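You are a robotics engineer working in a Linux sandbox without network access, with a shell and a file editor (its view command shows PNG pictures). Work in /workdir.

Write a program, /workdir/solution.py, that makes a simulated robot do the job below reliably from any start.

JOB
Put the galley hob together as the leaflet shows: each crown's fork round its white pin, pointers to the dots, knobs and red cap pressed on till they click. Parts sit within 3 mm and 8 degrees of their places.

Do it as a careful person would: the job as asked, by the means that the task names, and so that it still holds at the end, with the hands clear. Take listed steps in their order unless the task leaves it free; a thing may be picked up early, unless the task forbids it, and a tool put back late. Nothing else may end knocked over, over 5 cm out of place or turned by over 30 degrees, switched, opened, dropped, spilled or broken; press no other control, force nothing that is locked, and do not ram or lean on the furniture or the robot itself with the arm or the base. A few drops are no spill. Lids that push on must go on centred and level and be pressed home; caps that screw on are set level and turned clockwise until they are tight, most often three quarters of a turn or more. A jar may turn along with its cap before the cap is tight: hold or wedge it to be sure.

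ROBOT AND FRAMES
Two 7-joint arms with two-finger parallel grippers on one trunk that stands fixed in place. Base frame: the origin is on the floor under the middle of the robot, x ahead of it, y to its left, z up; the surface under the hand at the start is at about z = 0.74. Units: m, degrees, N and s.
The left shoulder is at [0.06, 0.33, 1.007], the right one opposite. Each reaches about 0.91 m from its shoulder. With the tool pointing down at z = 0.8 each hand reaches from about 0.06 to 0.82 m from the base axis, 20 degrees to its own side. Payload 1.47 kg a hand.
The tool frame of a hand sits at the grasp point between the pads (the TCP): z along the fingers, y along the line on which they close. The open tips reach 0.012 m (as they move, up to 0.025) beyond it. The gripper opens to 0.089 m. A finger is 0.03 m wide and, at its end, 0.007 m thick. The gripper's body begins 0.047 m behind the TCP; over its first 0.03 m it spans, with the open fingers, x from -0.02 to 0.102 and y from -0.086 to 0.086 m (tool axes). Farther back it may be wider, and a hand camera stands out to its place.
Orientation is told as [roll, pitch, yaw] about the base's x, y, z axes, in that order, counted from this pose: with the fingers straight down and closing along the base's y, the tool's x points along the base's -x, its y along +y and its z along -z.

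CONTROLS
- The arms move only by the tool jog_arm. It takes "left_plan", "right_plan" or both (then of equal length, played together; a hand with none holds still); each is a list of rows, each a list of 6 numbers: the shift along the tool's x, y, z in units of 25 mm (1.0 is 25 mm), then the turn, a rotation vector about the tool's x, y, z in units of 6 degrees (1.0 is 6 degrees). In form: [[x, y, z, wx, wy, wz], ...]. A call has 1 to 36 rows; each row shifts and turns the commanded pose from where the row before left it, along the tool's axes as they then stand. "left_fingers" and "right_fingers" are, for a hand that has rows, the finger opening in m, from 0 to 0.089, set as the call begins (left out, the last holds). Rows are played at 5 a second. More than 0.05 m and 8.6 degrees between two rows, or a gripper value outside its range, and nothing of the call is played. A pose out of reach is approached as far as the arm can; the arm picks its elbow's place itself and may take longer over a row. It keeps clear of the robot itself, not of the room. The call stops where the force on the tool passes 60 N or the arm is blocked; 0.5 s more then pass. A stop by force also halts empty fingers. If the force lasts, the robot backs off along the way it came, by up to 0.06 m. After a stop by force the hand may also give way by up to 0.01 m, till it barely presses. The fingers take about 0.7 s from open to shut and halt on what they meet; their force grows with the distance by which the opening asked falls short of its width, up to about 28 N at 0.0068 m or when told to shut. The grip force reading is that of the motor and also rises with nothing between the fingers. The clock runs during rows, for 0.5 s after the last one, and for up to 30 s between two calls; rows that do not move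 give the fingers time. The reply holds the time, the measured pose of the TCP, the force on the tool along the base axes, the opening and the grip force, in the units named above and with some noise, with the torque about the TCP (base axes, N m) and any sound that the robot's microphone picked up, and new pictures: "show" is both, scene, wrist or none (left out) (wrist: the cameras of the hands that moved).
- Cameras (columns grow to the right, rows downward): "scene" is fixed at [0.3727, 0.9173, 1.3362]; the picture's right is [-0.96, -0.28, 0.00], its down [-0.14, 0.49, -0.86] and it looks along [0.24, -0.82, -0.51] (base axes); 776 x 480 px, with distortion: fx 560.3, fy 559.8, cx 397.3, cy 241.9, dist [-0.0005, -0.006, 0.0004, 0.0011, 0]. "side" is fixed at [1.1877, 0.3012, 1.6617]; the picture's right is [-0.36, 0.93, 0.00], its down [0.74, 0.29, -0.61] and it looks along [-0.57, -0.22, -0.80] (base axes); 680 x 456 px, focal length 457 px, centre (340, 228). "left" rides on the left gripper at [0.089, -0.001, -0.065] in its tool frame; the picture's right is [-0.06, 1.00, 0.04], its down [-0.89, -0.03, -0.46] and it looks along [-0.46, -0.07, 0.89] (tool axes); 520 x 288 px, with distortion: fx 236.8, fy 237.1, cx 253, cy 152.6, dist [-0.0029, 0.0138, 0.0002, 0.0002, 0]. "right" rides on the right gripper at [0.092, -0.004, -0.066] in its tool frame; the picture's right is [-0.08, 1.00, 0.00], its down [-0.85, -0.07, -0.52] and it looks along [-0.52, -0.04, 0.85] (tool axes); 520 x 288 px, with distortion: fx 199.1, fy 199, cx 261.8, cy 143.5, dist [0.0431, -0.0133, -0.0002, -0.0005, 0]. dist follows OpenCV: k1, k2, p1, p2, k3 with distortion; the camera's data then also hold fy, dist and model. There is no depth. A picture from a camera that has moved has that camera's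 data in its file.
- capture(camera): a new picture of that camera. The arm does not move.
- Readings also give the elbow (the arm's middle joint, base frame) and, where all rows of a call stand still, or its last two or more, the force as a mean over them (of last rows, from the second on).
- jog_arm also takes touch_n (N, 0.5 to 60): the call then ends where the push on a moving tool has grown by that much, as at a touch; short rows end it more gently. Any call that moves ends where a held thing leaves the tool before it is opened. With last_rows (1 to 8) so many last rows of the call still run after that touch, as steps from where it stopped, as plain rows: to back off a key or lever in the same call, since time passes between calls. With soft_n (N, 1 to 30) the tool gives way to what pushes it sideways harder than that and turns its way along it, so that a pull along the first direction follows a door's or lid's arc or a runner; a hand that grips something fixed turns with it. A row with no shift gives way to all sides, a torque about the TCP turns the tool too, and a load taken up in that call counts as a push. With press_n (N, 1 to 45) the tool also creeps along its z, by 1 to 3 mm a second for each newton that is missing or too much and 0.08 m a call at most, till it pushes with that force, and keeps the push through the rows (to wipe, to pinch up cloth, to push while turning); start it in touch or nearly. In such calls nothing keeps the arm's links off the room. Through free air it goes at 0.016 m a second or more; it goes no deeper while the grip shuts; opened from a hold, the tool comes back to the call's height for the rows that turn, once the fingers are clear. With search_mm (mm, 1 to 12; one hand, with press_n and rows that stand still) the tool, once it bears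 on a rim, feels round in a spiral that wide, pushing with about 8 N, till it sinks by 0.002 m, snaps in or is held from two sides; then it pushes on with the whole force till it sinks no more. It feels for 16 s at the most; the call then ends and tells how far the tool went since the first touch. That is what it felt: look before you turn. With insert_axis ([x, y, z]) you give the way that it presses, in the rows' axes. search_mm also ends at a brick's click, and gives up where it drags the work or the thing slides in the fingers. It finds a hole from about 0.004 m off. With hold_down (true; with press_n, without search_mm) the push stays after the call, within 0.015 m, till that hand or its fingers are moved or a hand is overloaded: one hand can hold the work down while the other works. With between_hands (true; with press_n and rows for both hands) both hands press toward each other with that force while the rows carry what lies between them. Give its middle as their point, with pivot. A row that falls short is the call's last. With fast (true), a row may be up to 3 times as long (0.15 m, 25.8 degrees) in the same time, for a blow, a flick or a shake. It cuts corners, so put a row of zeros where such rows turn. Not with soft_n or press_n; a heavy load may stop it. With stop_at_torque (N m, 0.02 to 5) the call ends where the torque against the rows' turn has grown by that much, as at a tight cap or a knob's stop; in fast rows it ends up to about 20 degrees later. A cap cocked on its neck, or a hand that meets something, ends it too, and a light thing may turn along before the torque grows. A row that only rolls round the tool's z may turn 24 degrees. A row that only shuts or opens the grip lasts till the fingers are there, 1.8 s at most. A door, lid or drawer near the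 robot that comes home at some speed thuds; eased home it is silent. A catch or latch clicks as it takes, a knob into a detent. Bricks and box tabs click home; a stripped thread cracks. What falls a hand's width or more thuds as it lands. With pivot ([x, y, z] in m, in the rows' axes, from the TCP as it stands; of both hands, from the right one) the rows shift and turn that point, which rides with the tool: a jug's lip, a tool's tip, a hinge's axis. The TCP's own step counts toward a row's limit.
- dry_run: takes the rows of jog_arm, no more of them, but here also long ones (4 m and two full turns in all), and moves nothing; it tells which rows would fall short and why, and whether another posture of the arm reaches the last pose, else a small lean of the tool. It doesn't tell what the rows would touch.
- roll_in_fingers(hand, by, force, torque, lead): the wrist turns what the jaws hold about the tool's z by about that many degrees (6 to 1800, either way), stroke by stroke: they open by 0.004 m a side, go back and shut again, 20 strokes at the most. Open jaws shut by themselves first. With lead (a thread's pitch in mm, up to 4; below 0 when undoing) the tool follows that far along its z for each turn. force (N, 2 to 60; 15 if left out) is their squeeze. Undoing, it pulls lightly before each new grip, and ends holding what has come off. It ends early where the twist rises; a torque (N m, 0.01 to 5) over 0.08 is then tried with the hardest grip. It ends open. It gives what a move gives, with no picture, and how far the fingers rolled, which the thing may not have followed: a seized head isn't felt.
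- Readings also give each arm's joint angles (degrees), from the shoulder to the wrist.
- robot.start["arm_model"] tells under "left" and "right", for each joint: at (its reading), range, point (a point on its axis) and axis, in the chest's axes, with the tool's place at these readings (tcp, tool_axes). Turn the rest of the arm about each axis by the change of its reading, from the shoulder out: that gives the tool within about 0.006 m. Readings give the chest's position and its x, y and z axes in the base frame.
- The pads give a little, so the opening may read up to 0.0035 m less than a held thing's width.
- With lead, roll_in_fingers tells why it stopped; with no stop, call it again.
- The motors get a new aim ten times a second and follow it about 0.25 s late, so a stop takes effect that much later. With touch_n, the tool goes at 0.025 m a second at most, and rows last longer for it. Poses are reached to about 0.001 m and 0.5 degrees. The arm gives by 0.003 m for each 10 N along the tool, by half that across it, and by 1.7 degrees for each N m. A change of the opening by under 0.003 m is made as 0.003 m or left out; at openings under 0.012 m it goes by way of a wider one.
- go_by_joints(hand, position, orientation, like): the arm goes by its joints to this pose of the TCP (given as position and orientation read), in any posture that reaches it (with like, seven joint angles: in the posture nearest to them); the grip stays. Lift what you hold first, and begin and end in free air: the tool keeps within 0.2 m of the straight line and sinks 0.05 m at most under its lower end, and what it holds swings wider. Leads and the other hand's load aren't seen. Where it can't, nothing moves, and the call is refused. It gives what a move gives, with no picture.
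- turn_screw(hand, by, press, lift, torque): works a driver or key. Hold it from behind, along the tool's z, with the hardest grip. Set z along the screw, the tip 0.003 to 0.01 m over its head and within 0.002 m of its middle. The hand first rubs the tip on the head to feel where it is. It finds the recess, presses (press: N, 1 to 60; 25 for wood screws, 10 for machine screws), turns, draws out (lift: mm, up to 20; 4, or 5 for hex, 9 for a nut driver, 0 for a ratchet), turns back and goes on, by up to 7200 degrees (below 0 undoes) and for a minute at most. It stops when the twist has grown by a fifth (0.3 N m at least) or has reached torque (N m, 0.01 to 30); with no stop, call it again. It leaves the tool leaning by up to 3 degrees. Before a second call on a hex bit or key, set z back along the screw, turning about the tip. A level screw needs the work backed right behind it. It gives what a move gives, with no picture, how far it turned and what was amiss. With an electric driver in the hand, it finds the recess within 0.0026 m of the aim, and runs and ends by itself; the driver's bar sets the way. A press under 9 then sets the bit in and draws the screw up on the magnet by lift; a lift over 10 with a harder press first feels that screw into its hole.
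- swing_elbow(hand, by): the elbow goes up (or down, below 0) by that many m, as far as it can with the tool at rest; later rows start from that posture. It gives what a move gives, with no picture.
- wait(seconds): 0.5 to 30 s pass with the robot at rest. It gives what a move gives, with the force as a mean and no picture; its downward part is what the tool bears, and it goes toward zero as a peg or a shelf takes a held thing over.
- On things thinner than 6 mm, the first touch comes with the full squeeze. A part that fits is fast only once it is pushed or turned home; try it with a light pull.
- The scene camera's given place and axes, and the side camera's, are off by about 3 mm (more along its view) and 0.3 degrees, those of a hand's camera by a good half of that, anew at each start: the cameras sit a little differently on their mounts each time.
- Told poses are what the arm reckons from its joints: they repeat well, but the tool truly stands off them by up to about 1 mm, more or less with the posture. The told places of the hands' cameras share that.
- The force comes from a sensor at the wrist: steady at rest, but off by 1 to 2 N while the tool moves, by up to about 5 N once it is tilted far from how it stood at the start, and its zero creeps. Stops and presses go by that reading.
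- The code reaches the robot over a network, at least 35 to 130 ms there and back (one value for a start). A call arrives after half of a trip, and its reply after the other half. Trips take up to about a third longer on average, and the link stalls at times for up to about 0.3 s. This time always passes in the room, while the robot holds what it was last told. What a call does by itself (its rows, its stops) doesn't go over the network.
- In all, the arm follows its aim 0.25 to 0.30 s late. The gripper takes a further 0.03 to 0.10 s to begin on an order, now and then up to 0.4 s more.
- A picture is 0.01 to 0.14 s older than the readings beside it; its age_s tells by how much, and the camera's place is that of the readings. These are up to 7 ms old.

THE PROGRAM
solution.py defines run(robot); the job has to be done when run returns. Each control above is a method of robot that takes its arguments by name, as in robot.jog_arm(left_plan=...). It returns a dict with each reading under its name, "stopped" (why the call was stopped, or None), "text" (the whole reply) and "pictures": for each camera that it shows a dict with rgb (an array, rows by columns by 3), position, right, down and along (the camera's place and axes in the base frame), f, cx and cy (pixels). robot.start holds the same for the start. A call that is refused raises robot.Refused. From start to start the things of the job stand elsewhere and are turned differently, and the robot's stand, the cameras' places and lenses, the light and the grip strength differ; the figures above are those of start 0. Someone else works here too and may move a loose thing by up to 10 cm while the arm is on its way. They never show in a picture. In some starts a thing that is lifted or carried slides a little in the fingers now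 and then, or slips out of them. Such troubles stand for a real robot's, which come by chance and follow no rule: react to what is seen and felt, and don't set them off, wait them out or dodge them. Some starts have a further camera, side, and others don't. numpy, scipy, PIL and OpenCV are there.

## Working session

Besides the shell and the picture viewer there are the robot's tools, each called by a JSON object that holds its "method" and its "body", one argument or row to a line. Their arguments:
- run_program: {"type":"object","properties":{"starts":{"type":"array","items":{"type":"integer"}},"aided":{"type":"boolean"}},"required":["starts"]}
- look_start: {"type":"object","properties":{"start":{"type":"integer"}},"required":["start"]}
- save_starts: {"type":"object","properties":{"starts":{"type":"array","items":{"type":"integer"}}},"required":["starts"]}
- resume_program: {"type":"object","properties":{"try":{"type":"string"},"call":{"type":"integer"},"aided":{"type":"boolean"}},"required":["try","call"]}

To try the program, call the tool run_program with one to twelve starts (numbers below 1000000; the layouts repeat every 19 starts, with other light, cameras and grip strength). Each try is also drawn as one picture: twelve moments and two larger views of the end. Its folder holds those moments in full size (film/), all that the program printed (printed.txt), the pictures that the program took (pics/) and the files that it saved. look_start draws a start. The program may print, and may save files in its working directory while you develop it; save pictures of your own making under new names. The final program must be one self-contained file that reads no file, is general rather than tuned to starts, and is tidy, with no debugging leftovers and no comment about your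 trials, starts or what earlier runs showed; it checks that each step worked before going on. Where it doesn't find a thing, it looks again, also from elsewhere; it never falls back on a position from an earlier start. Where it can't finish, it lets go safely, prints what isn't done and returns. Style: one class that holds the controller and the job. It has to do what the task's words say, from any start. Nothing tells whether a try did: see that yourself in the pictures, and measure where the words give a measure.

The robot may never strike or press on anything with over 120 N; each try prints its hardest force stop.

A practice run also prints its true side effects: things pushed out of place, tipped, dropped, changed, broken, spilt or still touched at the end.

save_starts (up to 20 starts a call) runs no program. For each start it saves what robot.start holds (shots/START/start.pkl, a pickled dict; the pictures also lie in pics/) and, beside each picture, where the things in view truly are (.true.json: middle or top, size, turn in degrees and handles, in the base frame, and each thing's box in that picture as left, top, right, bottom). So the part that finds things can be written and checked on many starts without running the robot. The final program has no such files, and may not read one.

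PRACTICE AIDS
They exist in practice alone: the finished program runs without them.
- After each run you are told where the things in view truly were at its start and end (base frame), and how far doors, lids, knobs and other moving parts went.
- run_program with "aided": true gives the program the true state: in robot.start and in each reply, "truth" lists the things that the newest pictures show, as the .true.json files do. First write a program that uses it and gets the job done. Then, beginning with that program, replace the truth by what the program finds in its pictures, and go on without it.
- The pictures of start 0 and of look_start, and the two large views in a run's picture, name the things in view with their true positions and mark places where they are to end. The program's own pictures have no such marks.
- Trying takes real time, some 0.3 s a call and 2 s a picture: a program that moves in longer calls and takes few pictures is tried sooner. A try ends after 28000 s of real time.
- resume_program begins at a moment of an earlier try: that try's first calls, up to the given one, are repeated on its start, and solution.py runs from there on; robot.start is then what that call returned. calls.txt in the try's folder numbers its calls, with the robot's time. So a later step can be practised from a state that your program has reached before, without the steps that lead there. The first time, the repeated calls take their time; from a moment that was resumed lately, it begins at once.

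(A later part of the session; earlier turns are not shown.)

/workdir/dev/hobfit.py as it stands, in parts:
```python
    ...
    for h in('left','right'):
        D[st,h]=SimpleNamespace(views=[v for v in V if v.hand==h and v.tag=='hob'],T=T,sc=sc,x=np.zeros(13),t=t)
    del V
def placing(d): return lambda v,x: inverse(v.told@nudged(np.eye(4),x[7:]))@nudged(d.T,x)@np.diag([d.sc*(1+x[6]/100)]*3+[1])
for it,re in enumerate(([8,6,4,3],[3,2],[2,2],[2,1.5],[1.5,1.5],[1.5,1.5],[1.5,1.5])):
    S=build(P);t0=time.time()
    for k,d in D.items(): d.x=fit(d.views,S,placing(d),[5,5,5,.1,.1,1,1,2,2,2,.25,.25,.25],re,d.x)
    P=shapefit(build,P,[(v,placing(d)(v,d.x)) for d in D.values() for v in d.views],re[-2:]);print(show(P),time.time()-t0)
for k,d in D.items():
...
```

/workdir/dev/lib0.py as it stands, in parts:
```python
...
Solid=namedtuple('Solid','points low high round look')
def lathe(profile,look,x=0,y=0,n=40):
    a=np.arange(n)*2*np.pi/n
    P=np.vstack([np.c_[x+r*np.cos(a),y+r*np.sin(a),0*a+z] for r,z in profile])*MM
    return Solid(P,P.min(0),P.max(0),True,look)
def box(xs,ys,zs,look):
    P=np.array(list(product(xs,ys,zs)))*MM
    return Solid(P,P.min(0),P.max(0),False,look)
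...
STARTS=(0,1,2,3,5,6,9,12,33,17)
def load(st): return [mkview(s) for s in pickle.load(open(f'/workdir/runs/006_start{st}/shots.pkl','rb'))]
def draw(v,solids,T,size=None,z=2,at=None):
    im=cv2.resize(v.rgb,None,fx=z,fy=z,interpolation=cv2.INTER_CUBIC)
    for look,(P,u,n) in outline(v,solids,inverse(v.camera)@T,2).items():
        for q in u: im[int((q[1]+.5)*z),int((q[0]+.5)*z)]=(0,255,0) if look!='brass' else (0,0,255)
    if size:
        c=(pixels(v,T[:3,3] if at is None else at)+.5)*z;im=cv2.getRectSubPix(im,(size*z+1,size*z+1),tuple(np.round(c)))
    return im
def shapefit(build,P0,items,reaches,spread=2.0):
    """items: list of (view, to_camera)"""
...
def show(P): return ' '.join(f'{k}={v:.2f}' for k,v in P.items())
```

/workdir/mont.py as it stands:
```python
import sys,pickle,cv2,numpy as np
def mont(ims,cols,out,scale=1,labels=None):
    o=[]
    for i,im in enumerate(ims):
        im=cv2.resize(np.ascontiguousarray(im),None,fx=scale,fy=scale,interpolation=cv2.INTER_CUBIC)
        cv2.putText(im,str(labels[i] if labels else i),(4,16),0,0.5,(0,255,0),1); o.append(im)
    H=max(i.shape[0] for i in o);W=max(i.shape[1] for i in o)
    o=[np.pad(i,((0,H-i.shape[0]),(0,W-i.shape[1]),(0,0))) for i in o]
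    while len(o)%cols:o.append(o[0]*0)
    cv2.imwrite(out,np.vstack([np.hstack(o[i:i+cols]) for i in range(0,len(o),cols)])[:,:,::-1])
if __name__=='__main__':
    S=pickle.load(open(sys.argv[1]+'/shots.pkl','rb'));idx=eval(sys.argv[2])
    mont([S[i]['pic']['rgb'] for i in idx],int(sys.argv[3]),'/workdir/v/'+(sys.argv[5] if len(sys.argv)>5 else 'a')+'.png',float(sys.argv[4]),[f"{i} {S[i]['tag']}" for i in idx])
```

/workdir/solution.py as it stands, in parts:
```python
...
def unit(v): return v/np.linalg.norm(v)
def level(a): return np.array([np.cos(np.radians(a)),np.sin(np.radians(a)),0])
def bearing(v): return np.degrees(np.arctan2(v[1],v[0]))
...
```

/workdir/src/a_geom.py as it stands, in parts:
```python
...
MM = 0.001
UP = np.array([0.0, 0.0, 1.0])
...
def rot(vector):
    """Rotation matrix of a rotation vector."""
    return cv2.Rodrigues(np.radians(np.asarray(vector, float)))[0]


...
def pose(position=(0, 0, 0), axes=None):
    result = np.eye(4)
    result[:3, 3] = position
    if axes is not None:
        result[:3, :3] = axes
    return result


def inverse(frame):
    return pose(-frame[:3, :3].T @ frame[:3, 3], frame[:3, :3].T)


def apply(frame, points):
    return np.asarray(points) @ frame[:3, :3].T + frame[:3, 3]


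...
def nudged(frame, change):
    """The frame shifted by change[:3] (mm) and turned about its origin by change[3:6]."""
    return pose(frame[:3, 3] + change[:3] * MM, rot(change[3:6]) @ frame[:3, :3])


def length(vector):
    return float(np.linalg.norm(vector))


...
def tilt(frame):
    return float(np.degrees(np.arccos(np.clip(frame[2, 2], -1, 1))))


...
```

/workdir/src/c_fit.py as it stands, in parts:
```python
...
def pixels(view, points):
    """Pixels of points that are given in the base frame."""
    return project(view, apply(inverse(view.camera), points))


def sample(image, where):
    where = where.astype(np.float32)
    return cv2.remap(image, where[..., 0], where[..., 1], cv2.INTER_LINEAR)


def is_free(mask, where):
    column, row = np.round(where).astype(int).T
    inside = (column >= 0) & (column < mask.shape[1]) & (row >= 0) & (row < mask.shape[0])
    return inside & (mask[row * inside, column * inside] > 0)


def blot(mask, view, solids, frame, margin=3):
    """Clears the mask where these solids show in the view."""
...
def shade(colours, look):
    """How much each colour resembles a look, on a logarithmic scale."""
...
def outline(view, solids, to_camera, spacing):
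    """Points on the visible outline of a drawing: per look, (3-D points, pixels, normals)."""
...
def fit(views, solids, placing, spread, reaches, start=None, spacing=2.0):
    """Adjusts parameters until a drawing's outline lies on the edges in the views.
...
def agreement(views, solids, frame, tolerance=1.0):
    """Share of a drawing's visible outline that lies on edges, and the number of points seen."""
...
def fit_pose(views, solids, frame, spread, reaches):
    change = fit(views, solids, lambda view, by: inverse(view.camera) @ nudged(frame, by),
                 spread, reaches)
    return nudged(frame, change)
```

```bash
cd /workdir; python3 - <<'E'
s=open('dev/hobfit.py').read()
import re
s=re.sub(r"P=dict\(.*\)\n","P=dict(bx=32.6,by=98,g=72,gr=8,gh=7,R1=26.2,r1=14.4,R2=18.9,r2=11.1,sh=10.8,kx=-100.4,ky=98,ix=-100.4,kr=2.8,kh=11,ir=2.85,ih=10.8,dx=-75,dy=98,dr=2.9,wr=8,wh=2.7)\n",s,1)
s=s.replace('.0375','.0425').replace("v.tag=='hob'","v.tag in('hob','survey')").replace("[1.5,1.5],[1.5,1.5],[1.5,1.5])","*[[1.5,1.5]]*6)").replace(";print(show(P),time.time()-t0)","\nprint(show(P))")
open('dev/hobfit.py','w').write(s)
E
python3 dev/hobfit.py
cat > dev/partfit.py <<'E'
exec(open('/workdir/dev/lib0.py').read())
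cal=pickle.load(open('/workdir/dev/cal.pkl','rb'))
def crown(p):
    p=SimpleNamespace(**p)
    return [lathe([(p.R,p.z0),(p.R,22.3),(p.R-.7,23)],'brass'),lathe([(p.sr,0),(p.sr,p.z0)],'brass'),lathe([(p.hr,23)],'any')]+[box((p.R-1,p.fx),(s*p.fi,s*p.fo),(p.f0,p.f1),'brass') for s in(1,-1)]
def cap(p):
    p=SimpleNamespace(**p);return [lathe([(p.R,p.z0),(p.R,p.z1),(p.R*.7,p.z1+(15.2-p.z1)*.5),(1,15.2)],'dark'),lathe([(10.5,0),(10.5,p.z0)],'dark')]
def knob(p):
    p=SimpleNamespace(**p);return [lathe([(p.R,0),(p.R2,p.h)],'dark'),box((p.x0,p.x1),(-p.w,p.w),(p.h,p.H),'dark'),box((p.l0,p.l1),(-p.lw,p.lw),(p.lz,),'light')]
def red(p):
    p=SimpleNamespace(**p);return [lathe([(p.R,0),(p.R,p.H-1),(p.R-1,p.H)],'red')]
def sup(p):
    p=SimpleNamespace(**p);o=[]
    q=[box((p.a0,p.a1),(-p.a1,p.a1),(p.z0,p.z1),'dark'),box((p.p0,p.p1),(-p.pw,p.pw),(p.z2,p.z3),'dark'),box((p.q0,p.p1),(-p.pw,p.pw),(p.z1,p.z3),'dark'),lathe([(p.lr,0),(p.lr2,p.z0)],'dark',p.g,p.g,12)]
    for k in range(4):
        for s in q:
            P=s.points@rot(UP*90*k).T;o.append(Solid(P,P.min(0),P.max(0),s.round,s.look))
    return o
K={'large burner crown':(crown,dict(R=28,z0=11,sr=13,hr=12.5,fx=39,fi=4.5,fo=7,f0=11,f1=14),-90,(5.6,0,11.5)),
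'small burner crown':(crown,dict(R=21,z0=11,sr=9.5,hr=12.5,fx=32,fi=4.5,fo=7,f0=11,f1=14),-90,(5.5,0,11.5)),
'large burner cap':(cap,dict(R=29,z0=6,z1=12),0,(0,0,7.6)),'small burner cap':(cap,dict(R=22,z0=6,z1=12),0,(0,0,7.6)),
'control knob':(knob,dict(R=18,R2=18,h=9,x0=-17,x1=17,w=6,H=24,l0=3,l1=15,lw=1.5,lz=24),90,(0,0,12)),
'igniter cap':(red,dict(R=9.5,H=16),0,(0,0,8)),
'pan support':(sup,dict(a0=68,a1=76,z0=22,z1=30,p0=25,p1=76,pw=3,z2=38,z3=48,q0=68,lr=3,lr2=3,g=72),0,(0,0,24))}
items={k:[] for k in K}
for st in STARTS:
    V=load(st);sc=np.mean([cal[st,h][1]*(1+cal[st,h][2][6]/100) for h in('left','right')])
    for v in V:v.camera=v.told@nudged(np.eye(4),cal[st,v.hand][2][7:])
    for tag in {v.tag for v in V}-{'hob','survey'}:
        n,y=tag.rsplit(' ',1);W=[v for v in V if v.tag==tag]
        t=[t for v in W for t in v.truth if t['name']==n and abs(t['centre'][1]-float(y))<.02][0]
        if t['tilt']<3:
            R=rot(UP*(t['yaw']+K[n][2]));items[n].append(SimpleNamespace(views=W,T=pose(t['centre']-R@K[n][3]*MM*sc,R*sc),x=np.zeros(6),st=st))
ims=[]
for n,(b,P,_,c) in K.items():
    for re in ([4,3],[3,2],[2,2],*[[1.5,1.5]]*7):
        S=b(P)
        for d in items[n]:d.x=fit(d.views,S,lambda v,x:inverse(v.camera)@nudged(d.T,x),[3,3,3,3,3,3],re,d.x)
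        P=shapefit(b,P,[(v,inverse(v.camera)@nudged(d.T,d.x)) for d in items[n] for v in d.views],re)
    X=np.array([d.x for d in items[n]]);A=[agreement(d.views,S,nudged(d.T,d.x))[0] for d in items[n]]
    print(n,show(P));print('   ',len(X),X.mean(0),X.std(0),'agree %.2f %.2f'%(np.mean(A),np.min(A)))
    d=items[n][-1]
    for v in d.views[:2]:
        T=nudged(d.T,d.x);ims.append(draw(v,S,T,*((76,5) if 'supp' not in n else (190,2)),at=apply(T,np.array(c)*MM)))
mont([ims[i] for i in (0,2,4,6,8,9,10,12)],4,'/workdir/v/a.png')
E
python3 dev/partfit.py
```

```text
bx=32.60 by=97.97 g=72.01 gr=7.91 gh=7.03 R1=26.16 r1=14.37 R2=18.91 r2=11.10 sh=10.87 kx=-100.36 ky=97.95 ix=-100.40 kr=2.77 kh=11.25 ir=2.84 ih=10.91 dx=-74.81 dy=97.97 dr=2.85 wr=8.01 wh=2.94
(0, 'left') [ 0.38  0.24 -0.61 -0.08  0.08 -0.24 -0.06  2.32  0.5   0.54  0.05 -0.01 -0.1 ] 0.82
(0, 'right') [-0.27  0.36 -1.37 -0.05  0.05 -0.25 -0.17 -1.52 -0.44 -1.97 -0.07 -0.01  0.07] 0.81
(1, 'left') [-0.36 -0.2  -0.97  0.02  0.05 -0.07 -0.12 -0.4  -0.39  3.43 -0.09  0.01  0.15] 0.86
(1, 'right') [ 0.03 -0.47 -1.21 -0.04  0.05 -0.04  0.01 -2.25 -0.82 -1.16 -0.22  0.23  0.02] 0.84
(2, 'left') [-0.66 -0.29  0.89 -0.04  0.01  0.26 -0.05  1.67  0.53  1.97 -0.09 -0.01 -0.1 ] 0.79
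(2, 'right') [-0.17 -0.38 -0.74 -0.08  0.01  0.26  0.22 -0.65 -0.5   0.25 -0.12 -0.03 -0.28] 0.83
(3, 'left') [-0.12 -0.45 -0.97 -0.04  0.08  0.06  0.05  0.14 -0.58  0.84 -0.08  0.18 -0.05] 0.86
(3, 'right') [ 0.37 -0.33 -0.05 -0.06  0.08  0.07  0.16  0.17  0.7   1.52 -0.19  0.07 -0.14] 0.86
(5, 'left') [-0.62  0.54  1.22 -0.1   0.02 -0.38 -0.15 -0.41  2.06  0.06  0.15 -0.07  0.06] 0.83
(5, 'right') [ 0.23  0.75  0.18 -0.05  0.02 -0.39  0.1   0.99 -0.33 -0.37  0.09  0.16 -0.07] 0.84
(6, 'left') [-0.7  -0.34  0.33  0.    0.   -0.28 -0.03 -0.36  1.66 -0.26 -0.01  0.07  0.01] 0.83
(6, 'right') [ 0.57 -1.07  1.23  0.   -0.03 -0.38  0.27 -1.31 -0.71  3.28  0.01 -0.11 -0.02] 0.82
(9, 'left') [-0.45 -0.77 -0.66 -0.02  0.09 -0.17 -0.18  2.53 -0.73 -3.25  0.03  0.05  0.03] 0.85
(9, 'right') [ 0.79  0.26  0.17 -0.06 -0.03 -0.16 -0.18  1.14 -1.58  2.25 -0.01  0.14  0.09] 0.83
(12, 'left') [ 0.1   0.71  0.21 -0.04  0.12 -0.32  0.43  1.29  1.64  0.29 -0.05  0.09 -0.  ] 0.75
(12, 'right') [-0.09 -0.4  -0.45 -0.11  0.05 -0.47 -0.01  0.04  0.62  2.99 -0.17 -0.01  0.06] 0.82
(33, 'left') [ 0.04  0.26 -0.62 -0.03  0.02 -0.08  0.04 -0.33 -1.33 -0.34 -0.01  0.16  0.04] 0.84
(33, 'right') [-0.28  0.39  0.67  0.01 -0.09 -0.1  -0.04 -1.1   0.98 -1.21 -0.18  0.13  0.03] 0.84
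(17, 'left') [-0.78  0.08 -0.14 -0.04  0.09  0.34 -0.02  1.61 -1.33  0.52 -0.05  0.07  0.02] 0.84
(17, 'right') [-0.29  0.1  -0.57 -0.04  0.01  0.34  0.04 -1.61 -1.66 -2.73 -0.05 -0.04  0.2 ] 0.85
large burner crown R=27.91 z0=10.82 sr=13.00 hr=12.58 fx=38.87 fi=3.59 fo=6.79 f0=11.55 f1=15.21
    8 [ 0.19 -0.29  0.06 -0.23  0.15 -0.24] [0.38 0.29 0.69 0.43 0.66 0.25] agree 0.74 0.70
small burner crown R=20.94 z0=11.46 sr=9.50 hr=11.43 fx=31.74 fi=3.76 fo=6.62 f0=11.47 f1=15.26
    9 [-0.22 -0.17  0.06  0.06  0.23 -0.41] [0.25 0.33 0.51 0.9  0.6  0.39] agree 0.76 0.73
large burner cap R=28.81 z0=5.31 z1=12.47
    9 [-0.12 -0.28  0.55 -0.46 -0.15  0.06] [0.49 0.43 0.44 0.43 0.5  0.34] agree 0.87 0.83
small burner cap R=21.53 z0=4.79 z1=13.17
    8 [-0.27 -0.3   0.41 -1.43  0.48  0.08] [0.39 0.36 0.49 0.69 0.5  0.3 ] agree 0.84 0.70
control knob R=17.66 R2=16.84 h=8.98 x0=-15.44 x1=15.60 w=4.99 H=23.58 l0=1.89 l1=15.03 lw=1.57 lz=24.79
    15 [-0.04 -0.15 -0.5  -0.3  -0.26 -0.11] [0.37 0.36 0.41 0.36 0.34 0.38] agree 0.90 0.79
igniter cap R=9.21 H=16.33
    8 [ 0.   -0.07 -0.43  0.81  0.39 -0.04] [0.43 0.64 0.72 0.72 0.65 0.14] agree 0.90 0.89
pan support a0=68.59 a1=75.72 z0=25.25 z1=32.83 p0=24.37 p1=75.30 pw=2.81 z2=42.15 z3=48.55 q0=62.29 lr=-0.22 lr2=7.11 g=66.68
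    20 [-0.1  -0.21 -1.9  -0.26  0.06 -0.13] [0.54 0.54 0.75 0.64 0.24 0.29] agree 0.87 0.79<stdin>:3: DeprecationWarning: 'count' is passed as positional argument
```

View /workdir/v/a.png

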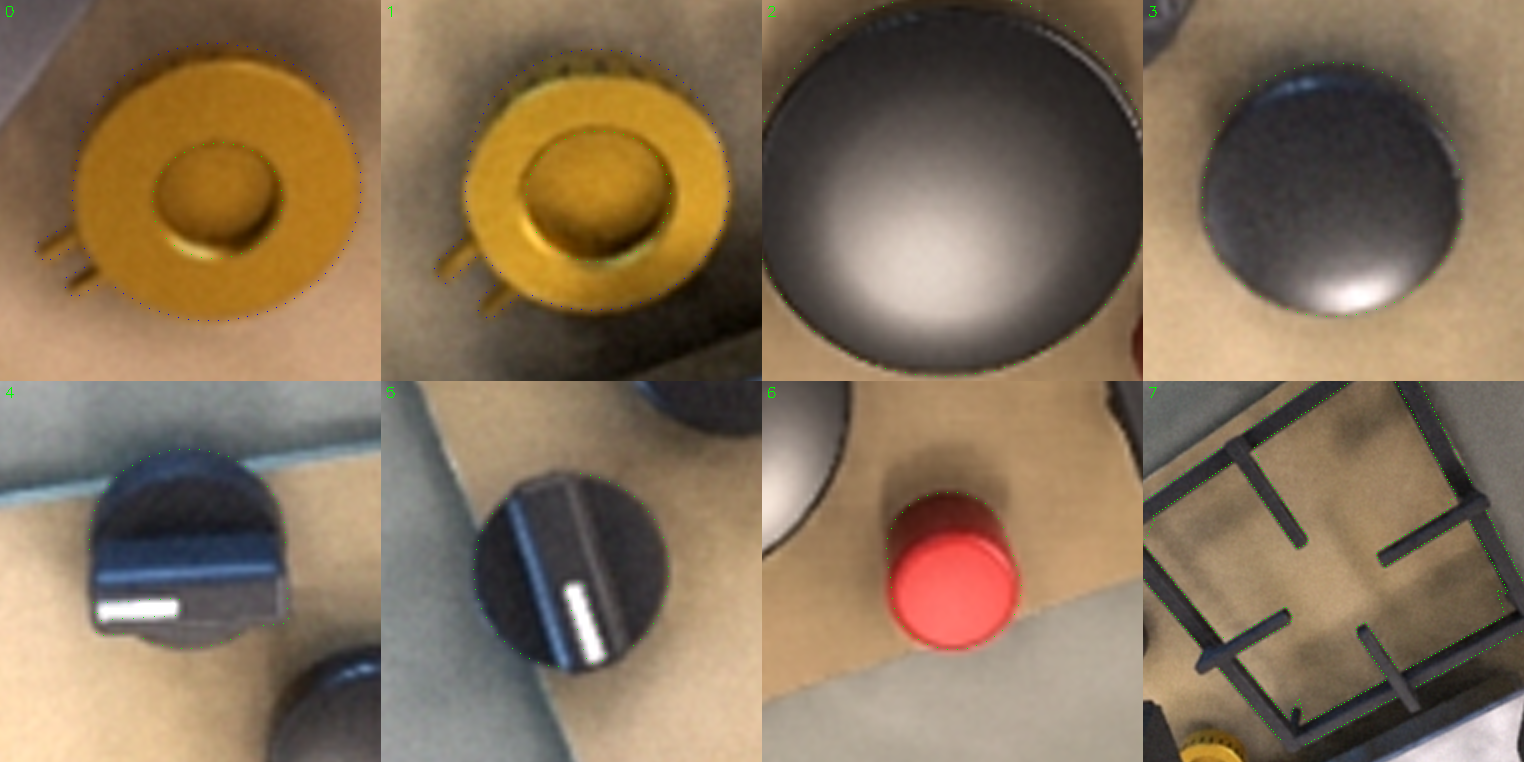

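```bash
cd /workdir
cat > src/b_model.py <<'E'
# --------------------------------------------------------------------------------- drawings

# A convex piece of a drawing. Its look says how it stands out from what surrounds it.
Solid = namedtuple("Solid", "points low high round look")

# A kind of part. Its frame has the origin under its middle, z up and x along the fork or the
# pointer. It looks the same after a turn by symmetry (0: any turn), the jaws meet it at the
# opening `width`, and it engages with its seat over the last `travel` of the way down.
Kind = namedtuple("Kind", "name family look solids radius height symmetry width travel")

HOB_DEPTH, HOB_WIDTH, HOB_HEIGHT = 275, 400, 42.5
BURNER_X, BURNER_Y, SPINDLE_X, DOT_X, FOOT = 32.6, 98, -100.4, -74.8, 72
GROMMETS = [(BURNER_X + x, side + y) for side in (BURNER_Y, -BURNER_Y)
            for x, y in product((FOOT, -FOOT), repeat=2)]
BOARD_THICKNESS = 0.006


def make_solid(points, is_round, look):
    return Solid(points, points.min(0), points.max(0), is_round, look)


def lathe(profile, look=None, x=0, y=0):
    """A turned piece with an upright axis, from its (radius, height) profile."""
    angles = np.linspace(0, 2 * np.pi, 48 if profile[0][0] > 15 else 24, endpoint=False)
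    rings = [np.c_[x + radius * np.cos(angles), y + radius * np.sin(angles), 0 * angles + z]
             for radius, z in profile]
    return make_solid(np.vstack(rings) * MM, True, look)


def block(xs, ys, zs, look=None):
    return make_solid(np.array(list(product(xs, ys, zs))) * MM, False, look)


def transformed(solids, matrix):
    return [make_solid(solid.points @ matrix.T, solid.round, solid.look) for solid in solids]


def draw_hob(scale):
    solids = [block((-HOB_DEPTH / 2, HOB_DEPTH / 2), (-HOB_WIDTH / 2, HOB_WIDTH / 2), (-3, 0)),
              block((-125, 125), (-186, 186), (-HOB_HEIGHT, -1))]
    solids += [lathe([(7.9, 0), (7.9, 6), (6.9, 7)], "dark", x, y) for x, y in GROMMETS]
    for y, radius, bore in ((BURNER_Y, 26.2, 14.4), (-BURNER_Y, 18.9, 11.1)):
        solids += [lathe([(radius, 0), (radius, 10.9)], None, BURNER_X, y),
                   lathe([(radius, 10.9)], "light", BURNER_X, y),
                   lathe([(bore, 10.9)], "dark", BURNER_X, y),
                   lathe([(2.5, 0), (2.5, 24.5)], None, BURNER_X - radius - 9.5, y),
                   lathe([(2.85, 0.1)], "dark", DOT_X, y)]
    for y in (BURNER_Y, 0, -BURNER_Y):
        solids += [lathe([(2.8, 3), (2.8, 11.2)], "brass", SPINDLE_X, y),
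                   lathe([(8, 3)], "light", SPINDLE_X, y)]
    return transformed(solids, np.eye(3) * scale)


def draw_kinds(scale):
    def kind(name, family, look, solids, radius, height, symmetry, width, travel):
        size = scale * MM
        return Kind(name, family, look, transformed(solids, np.eye(3) * scale), radius * size,
                    height * size, symmetry, width * size, travel * size)

    def crown(name, radius, spigot, hole):
        solids = [lathe([(radius, 11), (radius, 22.3), (radius - 0.7, 23)], "brass"),
                  lathe([(spigot, 0), (spigot, 11)], "brass"), lathe([(hole, 23)], "any")]
        solids += [block((radius - 1, radius + 11), (3.7 * side, 6.7 * side), (11.5, 15.2),
                         "brass") for side in (1, -1)]
        return kind(name, "crown", "brass", solids, radius, 23, 360, 2 * radius, 13)

    def cap(name, radius):
        solids = [lathe([(radius, 5.7), (radius, 13.2), (0.7 * radius, 14.3), (1, 15.2)], "dark"),
                  lathe([(10.5, 0), (10.5, 5.7)], "dark")]
        return kind(name, "cap", "dark", solids, radius, 15.2, 0, 2 * radius, 6)

    quarter = [block((68.4, 75.8), (-75.8, 75.8), (23.8, 31.6), "dark"),
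               block((24.3, 75.4), (-2.85, 2.85), (40.6, 47.6), "dark"),
               block((67, 75.4), (-2.85, 2.85), (31.6, 47.6), "dark"),
               lathe([(3, 0), (3, 23.8)], "dark", FOOT, FOOT)]
    support = [solid for turn in range(4) for solid in transformed(quarter, rot(UP * 90 * turn))]
    ridge = [block((-15.9, 15.9), (-5.7, 5.7), (8.5, 21.5)), block((-15, 15), (-4, 4), (23.7,))]
    knob = [lathe([(17.7, 0), (17, 8.5)], "dark"),
            make_solid(np.vstack([piece.points for piece in ridge]), False, "dark"),
            block((1.9, 15), (-1.55, 1.55), (24.2,), "light")]
    button = [lathe([(9.25, 0), (9.25, 15), (8.25, 16)], "red"), lathe([(3.2, -0.01)], "dark")]
    kinds = [crown("large crown", 27.9, 13, 12.6), crown("small crown", 20.95, 9.7, 11.4),
             cap("large cap", 28.8), cap("small cap", 21.6),
             kind("pan support", "support", "dark", support, 76, 48, 90, 6, 7),
             kind("knob", "knob", "dark", knob, 17.7, 24, 360, 12, 8.2),
             kind("red cap", "button", "red", button, 9.25, 16, 0, 18.8, 8)]
    return {entry.name: entry for entry in kinds}


def tip_reach(opening):
    """How far the fingertips reach beyond the TCP: they swing on 55 mm links."""
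    return np.sqrt(0.055 ** 2 - ((opening - 0.02) / 2) ** 2) - 0.03


def draw_fingers(opening):
    tip, half = tip_reach(opening) / MM, opening / 2 / MM
    pieces = [(15, 0, 7, -20, 0), (15, 0, 13, -62, -17), (17, -4, 26, -80, -46),
              (18, -half, 44, -100, -62)]
    return [block((-x, x), (side * (half + inner), side * (half + outer)),
                  (tip + back, tip + front))
            for side in (1, -1) for x, inner, outer, back, front in pieces]


def middle(kind, frame):
    return apply(frame, UP * kind.height * 0.6)


E
cat > src/d_find.py <<'E'
# --------------------------------------------------------------------------- finding things

CELL = 0.002
MAP_X, MAP_Y = np.arange(0.30, 1.0, CELL), np.arange(-0.85, 0.95, CELL)


def overhead(views, height):
    """The views blended into one picture of a level plane, and where that is covered."""
    plane = np.stack(np.meshgrid(MAP_X, MAP_Y, [height], indexing="ij"), -1)[:, :, 0]
    total, weights = 0, 0
    for view in views:
        where = pixels(view, plane)
        rays = plane - view.camera[:3, 3]
        steepness = rays[..., 2] ** 2 / (rays ** 2).sum(-1)
        feather = np.minimum(cv2.distanceTransform(view.free, cv2.DIST_L2, 3) / 30, 1) ** 2
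        weight = (sample(feather, where) * steepness ** 8).astype(np.float32)
        total = total + sample(view.image, where) * weight[..., None]
        weights = weights + weight
    return total / np.maximum(weights, 1e-9)[..., None], weights > 1e-6


def peaks(response, count, floor, gap):
    """Map cells of the highest local maxima."""
    size = int(gap / CELL) * 2 + 1
    highest = cv2.dilate(response, np.ones((size, size), np.uint8))
    cells = np.argwhere((response >= highest) & (response > floor))
    return cells[np.argsort(-response[tuple(cells.T)])[:count]]


def disc_response(picture, covered, look, radius):
    """How much each cell is the middle of a disc of this look and radius."""
    likeness = cv2.GaussianBlur(shade(picture, look), (0, 0), 0.7)
    valid = cv2.erode(covered.astype(np.uint8), np.ones((5, 5), np.uint8))
    contrasts = []
    for angle in range(0, 360, 20):
        inner, outer = (tuple(np.round(level(angle)[:2] * r / CELL).astype(int))
                        for r in (radius * 0.9 - 0.003, radius * 1.05 + 0.004))
        step = np.roll(likeness, inner, (0, 1)) - np.roll(likeness, outer, (0, 1))
        contrasts.append(np.tanh(step / 0.3) * np.roll(valid, outer, (0, 1)))
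    return (np.sort(contrasts, axis=0)[:14].mean(0) * valid).astype(np.float32)


def hob_guesses(view, height):
    """Poses and sizes at which the hob's rubber feet match dark spots in a view."""
    picture, covered = overhead([view], height)
    cells = peaks(disc_response(picture, covered, "dark", 0.009), 20, 0.35, 0.012)
    spots = MAP_X[cells[:, 0]] + 1j * MAP_Y[cells[:, 1]]
    pattern = np.array([complex(*grommet) for grommet in GROMMETS]) * MM
    guesses = []
    for (p, q), (a, b) in product(combinations(spots, 2), product(pattern, repeat=2)):
        gain = (q - p) / (b - a) if abs(b - a) > 0.14 else 0
        if 0.8 < abs(gain) < 1.2 and gain.real > 0:
            origin = p - gain * a
            misses = np.abs((origin + gain * pattern)[:, None] - spots).min(1)
            frame = pose([origin.real, origin.imag, height - 0.004],
                         rot(UP * np.angle(gain, deg=True)))
            guesses.append((np.exp(-(misses / 0.005) ** 2).sum(), frame, abs(gain), view))
    return sorted(guesses, key=lambda guess: -guess[0])[:1]


def find_hob(views, height):
    """The hob's pose and size from overhead views, or None."""
    guesses = [guess for view in views for guess in hob_guesses(view, height) if guess[0] > 3.5]
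    best, best_score = None, 0.5
    for _, frame, scale, view in sorted(guesses, key=lambda guess: -guess[0])[:3]:
        near = nearest_views(views, frame[:3, 3], 5)
        eye = view.camera[:3, 3]
        depths = [pose(eye + (frame[:3, 3] - eye) * gain, frame[:3, :3] * scale * gain)
                  for gain in np.arange(0.88, 1.121, 0.015)]
        solids = draw_hob(1)
        start = max(depths, key=lambda sized: agreement(near, solids, sized, 2.0)[0])

        def sized(by):
            return nudged(start, by) @ pose(axes=np.eye(3) * (1 + by[6] / 100))

        found = sized(fit(near, solids, lambda view, by: inverse(view.camera) @ sized(by),
                          [5, 5, 5, 0.1, 0.1, 2, 2], [5, 4, 3, 3]))
        score = agreement(near, solids, found, 2.0)[0]
        if score > best_score:
            scale = length(found[:3, 0])
            best, best_score = (pose(found[:3, 3], found[:3, :3] / scale), scale), score
    return best


def nearest_views(views, point, count):
    showing = [view for view in views if is_free(view.free, pixels(view, point[None]))[0]]
    return sorted(showing, key=lambda view: length(view.camera[:3, 3] - point))[:count]


def part_guesses(kind, picture, covered, floor):
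    """Upright poses at which an overhead picture suggests a part standing at this height."""
    if kind.family == "support":
        darkness = shade(picture, "dark")
        bars = np.tanh(cv2.morphologyEx(darkness, cv2.MORPH_TOPHAT, np.ones((11, 11))) / 0.3)
        half, turns = int(1.5 * kind.radius / CELL), range(0, 90, 3)
        responses = []
        for turn in turns:
            stencil = np.zeros((2 * half + 1,) * 2, np.float32)
            for solid in transformed(kind.solids, rot(UP * turn)):
                corners = np.round(solid.points[:, 1::-1] / CELL + half).astype(np.int32)
                cv2.fillConvexPoly(stencil, cv2.convexHull(corners), 1)
            halo = cv2.dilate(stencil, np.ones((15, 15))) - cv2.dilate(stencil, np.ones((7, 7)))
            responses.append(cv2.filter2D(bars * covered, -1,
                                          stencil / stencil.sum() - halo / halo.sum()))
        response, turn = np.max(responses, 0), np.array(turns)[np.argmax(responses, 0)]
    else:
        response = disc_response(picture, covered, kind.look, kind.radius)
        turn = np.zeros(response.shape)
    return [pose([MAP_X[i], MAP_Y[j], floor], rot(UP * turn[i, j]))
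            for i, j in peaks(response, 6, 0.22, max(kind.radius, 0.02))]


def match_part(views, kind, guess, thorough=False):
    """The pose near a guess that fits the views best, whichever way the part is turned or lies."""
    centre = pose(UP * kind.height * 0.6)
    solids = [solid._replace(points=solid.points - centre[:3, 3]) for solid in kind.solids]
    body = solids[:3] if kind.family == "crown" else solids
    lean = 3 if kind.family == "support" else 15
    spread = [6, 6, 6, lean, lean, 15]

    def spun(frame, angle):
        return frame @ pose(axes=rot(UP * angle))

    def score(frame):
        return likelihood(views, kind, frame @ inverse(centre))

    def settle(starts):
        rough = [fit_pose(views, body, start, spread, [7, 5, 3]) for start in starts]
        results = []
        for frame in sorted(rough, key=score)[-2:]:
            frame = fit_pose(views, body, frame, spread, [4, 3, 2])
            if kind.family == "crown":
                frame = spun(frame, fork_direction(views, kind, frame @ inverse(centre)))
            results.append(fit_pose(views, solids, frame, spread, [2, 1.5, 1.5]))
        return max(results, key=score)

    def tipped(angle, directions):
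        spins = range(0, 360, 40) if kind.family == "knob" else [0]
        upright = rot(UP * bearing(guess[:3, 0]))
        return [spun(pose(middle(kind, guess), rot(level(direction) * angle) @ upright), spin)
                for direction in np.arange(directions) * 360 / directions for spin in spins]

    best = settle([guess @ centre] + tipped(0, 1))
    if kind.family != "support":
        attitudes = [(35, 6), (90, 8), (135, 6), (180, 1)] if thorough else []
        for angle, directions in attitudes:
            if score(best) < CLEAR_MATCH or kind.family == "button":
                other = settle(tipped(angle, directions))
                best = other if score(other) > score(best) + 0.01 else best
    return best @ inverse(centre), score(best)


def fork_direction(views, kind, frame):
    """Angle about a crown's axis at which two brass prongs stand out from its rim."""
    angles = np.arange(0, 360, 2)
    prong = (kind.solids[-1].low + kind.solids[-1].high) / 2
    probes = np.array([[prong[0] + out, prong[1] * side, prong[2]]
                       for side in (1, -1, 0, 2.1, -2.1) for out in (0, 0.002, 0.004)])
    points = apply(frame, np.array([probes @ rot(UP * angle).T for angle in angles]))
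    total = np.zeros(len(angles))
    for view in views:
        where = pixels(view, points)
        brass = shade(sample(view.image, where), "brass").reshape(len(angles), 5, 3).mean(2)
        total += (brass[:, :2].min(1) - brass[:, 2:].mean(1)) * is_free(view.free, where[:, 7])
    return angles[np.argmax(total)]


def bore_evidence(views, kind, frame):
    """From -1 to 1: whether the red cap shows its bore underneath, and none on top."""
    ring = np.array([level(angle) for angle in range(0, 360, 45)]) * kind.radius
    votes = []
    for view, (height, sign) in product(views, ((0, 1), (kind.height, -1))):
        face = apply(frame, UP * height)
        facing = sign * frame[:3, 2] @ unit(face - view.camera[:3, 3])
        where = pixels(view, apply(frame, np.array([ring * 0.15, ring * 0.65]) + UP * height))
        if facing > 0.3 and is_free(view.free, where[0]).all():
            inner, outer = shade(sample(view.image, where), "dark").mean(1)
            votes.append(sign * np.clip((inner - outer - 0.07) / 0.07, -1, 1))
    return float(np.mean(votes)) if votes else 0.0


def likelihood(views, kind, frame):
    """From 0 to about 1: how well a part at this pose explains the views."""
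    score, count = agreement(views, kind.solids, frame, 0.8)
    if kind.family == "knob":
        pointer, seen = agreement(views, kind.solids[-1:], frame, 0.8)
        score = 0.65 * score + 0.35 * (pointer if seen else 0.6 * score)
    if kind.family == "button":
        score += 0.05 * (bore_evidence(views, kind, frame) - 1)
    return score * min(1.0, count / 30)


CLEAR_MATCH = 0.7


E
cat > dev/lib.py <<'E'
import sys,pickle,time,glob;sys.path.insert(0,'/workdir')
from mont import mont
for f in sorted(glob.glob('/workdir/src/*.py')):exec(compile(open(f).read(),f,'exec'))
np.set_printoptions(precision=2,suppress=True,linewidth=170)
def mkview(s):
    p=s['pic'];v=SimpleNamespace(hand=s['cam'],tag=s['tag'],rgb=p['rgb'],image=cv2.GaussianBlur(p['rgb'].astype('f4'),(0,0),0.7),focal=np.array([p['f'],p['fy']]),centre=np.array([p['cx'],p['cy']]),distortion=np.array(p['dist']),truth=s.get('truth'))
    v.told=pose(p['position'],Rotation.from_matrix(np.array([p['right'],p['down'],p['along']]).T).as_matrix());v.camera=v.told
    v.tool=v.told@np.linalg.inv(s['mount']);v.width=s['width'];v.mount=s['mount']
    v.free=np.zeros(p['rgb'].shape[:2],'u1');v.free[4:-4,4:-4]=1
    blot(v.free,v,draw_fingers(v.width),v.tool,6)
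    return v
STARTS=(0,1,2,3,5,6,9,12,33,17)
def load(st): return [mkview(s) for s in pickle.load(open(f'/workdir/runs/006_start{st}/shots.pkl','rb'))]
def draw(v,solids,T,size=None,z=2,at=None,im=None):
    if im is None:
        im=cv2.resize(v.rgb,None,fx=z,fy=z,interpolation=cv2.INTER_CUBIC)
        m=cv2.resize(v.free,None,fx=z,fy=z,interpolation=cv2.INTER_NEAREST);im[cv2.morphologyEx(m,cv2.MORPH_GRADIENT,np.ones((2,2)))>0]=(255,0,255)
    for look,(P,u,n) in outline(v,solids,inverse(v.camera)@T,2).items():
        for q in u:
            y,x=int((q[1]+.5)*z),int((q[0]+.5)*z);k=int(z>=3);im[y-k:y+1,x-k:x+1]=(0,255,0) if look!='brass' else (0,90,255)
    if size:
        c=(pixels(v,T[:3,3] if at is None else at)+.5)*z;im=cv2.getRectSubPix(im,(size*z+1,size*z+1),tuple(np.round(c)))
    return im
NAMES={'large burner crown':('large crown',-90,(5.6,0,11.5)),'small burner crown':('small crown',-90,(5.5,0,11.5)),'large burner cap':('large cap',0,(0,0,7.6)),'small burner cap':('small cap',0,(0,0,7.6)),'control knob':('knob',90,(0,0,12)),'igniter cap':('red cap',0,(0,0,8)),'pan support':('pan support',0,(0,0,24))}
E
cat > dev/t1.py <<'E'
exec(open('/workdir/dev/lib.py').read())
cal=pickle.load(open('/workdir/dev/cal.pkl','rb'))
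for st in eval(sys.argv[1]):
    V=load(st);SV=[v for v in V if v.tag=='survey'];t0=time.time()
    H,sc=find_hob(SV,0.792);T,s0,x=cal[st,'left'];T=nudged(T,x);s0*=1+x[6]/100
    print('==',st,'hob err',(H-T)[:3,3]/MM,'%.3f'%(sc/s0),'%.1fs'%(time.time()-t0))
    for v in V:v.camera=v.told@nudged(np.eye(4),cal[st,v.hand][2][7:])
    K=draw_kinds(s0);board=T[2,3]-HOB_HEIGHT*MM*s0
    for v in V:blot(v.free,v,draw_hob(s0)[:1],T,1)
    tr={}
    for v in V:
        for t in v.truth:
            if t['name'] in NAMES:tr[t['name'],tuple(t['centre'])]=t
    for n,k in K.items():
        t0=time.time();pic,cov=overhead(SV,board-.002+k.height*.65);o=[]
        for g in part_guesses(k,pic,cov,board-.002):
            W=nearest_views(SV,middle(k,g),3)
            F,s=match_part(W,k,g)
            ok=[t for t in tr.values() if NAMES[t['name']][0]==n and length(middle(k,F)-t['centre'])<.015]
            o.append(('*' if ok else '')+'%.2f'%s+(f"(t{ok[0]['tilt']}/{tilt(F):.0f})" if ok and (ok[0]['tilt'] or tilt(F)>8) else ''))
        print('  ',n,*o,'%.1fs'%(time.time()-t0))
E
python3 dev/t1.py "0,1,2,3,5" > v/o1.txt & python3 dev/t1.py "6,9,12,33,17" > v/o2.txt; wait; cat v/o1.txt v/o2.txt
```

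```text
== 0 hob err [-0.3  -0.53 -4.11] 1.007 3.1s
   large crown *0.61(t17/15) 0.21 0.16 0.17 0.05 0.8s
   small crown *0.66 0.33 0.14 0.14 0.31 0.16 0.7s
   large cap *0.83 0.34 0.29 0.22 0.35 0.27 0.6s
   small cap *0.75 0.42 0.23 0.38 0.35 0.26 0.6s
   pan support *0.93 *0.84 1.4s
   knob *0.80 0.26 *0.74 0.31 0.20 0.27 1.3s
   red cap *0.85 0.29 0.17 0.30 0.19 0.08 0.5s
== 1 hob err [ 0.92 -1.26  0.45] 1.003 2.8s
   large crown *0.68 0.16 0.25 0.12 0.15 0.7s
   small crown *0.68 0.26 0.19 0.20 0.16 0.19 0.7s
   large cap *0.83 0.25 0.40 0.55 0.54 0.32 0.6s
   small cap 0.48 *0.69(t21/19) 0.50 0.29 0.23 0.31 0.6s
   pan support *0.91(t2/3) *0.91 1.3s
   knob *0.92 0.30 *0.81 0.26 0.10 0.23 1.3s
   red cap *0.77 0.19 0.30 0.22 0.27 0.15 0.5s
== 2 hob err [ 1.26 -0.68 -1.7 ] 1.005 2.8s
   large crown *0.75 0.25 0.22 0.18 0.10 0.13 0.8s
   small crown *0.72 0.30 0.13 0.12 0.15 0.21 0.8s
   large cap *0.91(t22/22) 0.45 0.31 0.67 0.55 0.19 0.6s
   small cap *0.91 0.36 0.49 0.42 0.16 0.25 0.6s
   pan support *0.92 *0.92 1.3s
   knob 0.28 *0.90 *0.77 0.32 0.23 0.21 1.2s
   red cap *0.90 0.10 0.12 0.33 0.10 0.15 0.5s
== 3 hob err [2.27 0.9  2.55] 1.001 2.9s
   large crown *0.71 0.25 0.12 0.16 0.18 0.13 0.9s
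   small crown *0.72 0.28 0.13 0.09 0.12 0.14 0.9s
   large cap *0.92 0.39 0.22 0.20 0.39 0.48 0.6s
   small cap *0.91 0.49 0.49 0.36 0.20 0.29 0.7s
   pan support *0.94 *0.90 1.3s
   knob 0.22 *0.79(t17/18) *0.91 0.25 0.28 0.30 1.3s
   red cap *0.92 0.12 0.10 0.15 0.18 0.12 0.5s
== 5 hob err [ 0.03  1.97 -0.79] 1.000 2.8s
   large crown *0.70 0.26 0.13 0.16 0.14 0.12 1.0s
   small crown *0.64 0.27 0.13 0.12 0.17 0.12 0.9s
   large cap *0.84 0.37 0.33 0.36 0.27 0.21 0.6s
   small cap *0.91 0.48 0.52 0.33 0.25 0.31 0.6s
   pan support *0.93 *0.82 1.4s
   knob *0.89 0.21 *0.87 0.21 0.19 0.15 1.2s
   red cap *0.93 0.17 0.19 0.16 0.16 0.15 0.5s
== 6 hob err [ 1.5  -0.18 -0.78] 1.005 3.2s
   large crown *0.74 0.31 0.14 0.39 0.24 0.29 0.8s
   small crown *0.68 0.27 0.38 0.31 0.21 0.34 0.7s
   large cap *0.92 0.30 0.43 0.37 0.52 0.28 0.6s
   small cap *0.80(t19/21) 0.51 0.49 0.58 0.20 0.13 0.6s
   pan support *0.88 *0.93 1.4s
   knob *0.89 *0.83(t12/12) 0.33 0.29 0.19 0.28 1.2s
   red cap *0.84 0.33 0.14 0.23 0.15 0.22 0.5s
== 9 hob err [-1.18  3.31 -1.87] 0.997 2.8s
   large crown *0.67 0.37 0.21 0.23 0.18 0.11 0.7s
   small crown *0.64 0.19 0.20 0.28 0.15 0.16 0.7s
   large cap *0.75 0.42 0.25 0.37 0.22 0.35 0.6s
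   small cap *0.93 0.54 0.33 0.34 0.26 0.23 0.6s
   pan support *0.91 *0.94 1.3s
   knob *0.94 0.28 *0.74(t12/11) 0.24 0.18 0.09 1.3s
   red cap *0.79 0.22 0.16 0.11 0.15 0.19 0.6s
== 12 hob err [ 2.01  0.08 -0.88] 1.004 2.8s
   large crown *0.68 0.21 0.14 0.11 0.16 0.13 0.9s
   small crown *0.69 0.23 0.11 0.12 0.11 0.17 0.8s
   large cap *0.83 0.38 0.32 0.29 0.23 0.23 0.6s
   small cap *0.82 0.38 0.46 0.35 0.34 0.31 0.6s
   pan support *0.70 *0.88 1.4s
   knob 0.23 *0.81 *0.63 0.19 0.19 0.27 1.3s
   red cap *0.82(t24/13) 0.22 0.17 0.26 0.17 0.32 0.5s
== 33 hob err [-0.99  0.8  -0.65] 1.001 3.1s
   large crown *0.69 0.26 0.19 0.22 0.14 0.10 0.8s
   small crown *0.33(t43/12) 0.22 0.29 0.21 0.16 0.11 0.7s
   large cap *0.83 0.26 0.44 0.31 0.58 0.24 0.6s
   small cap *0.87 0.44 0.41 0.20 0.20 0.42 0.6s
   pan support *0.91 *0.92(t2/2) 1.3s
   knob 0.30 *0.74(t19/20) *0.80 0.18 0.18 0.23 1.2s
   red cap *0.75(t90/16) 0.29 0.13 0.18 0.14 0.09 0.5s
== 17 hob err [-0.8  -0.55 -4.48] 1.008 2.7s
   large crown *0.72(t16/15) 0.31 0.14 0.12 0.13 0.17 0.9s
   small crown *0.74 0.27 0.21 0.17 0.17 0.13 0.9s
   large cap *0.81 0.39 0.38 0.68 0.28 0.32 0.6s
   small cap *0.86 0.49 0.16 0.42 0.21 0.27 0.6s
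   pan support *0.89 *0.88 0.00 1.4s
   knob 0.30 *0.86 *0.80(t11/12) 0.08 0.11 0.21 1.3s
   red cap *0.87 0.19 0.18 0.19 0.24 0.11 0.5s
```

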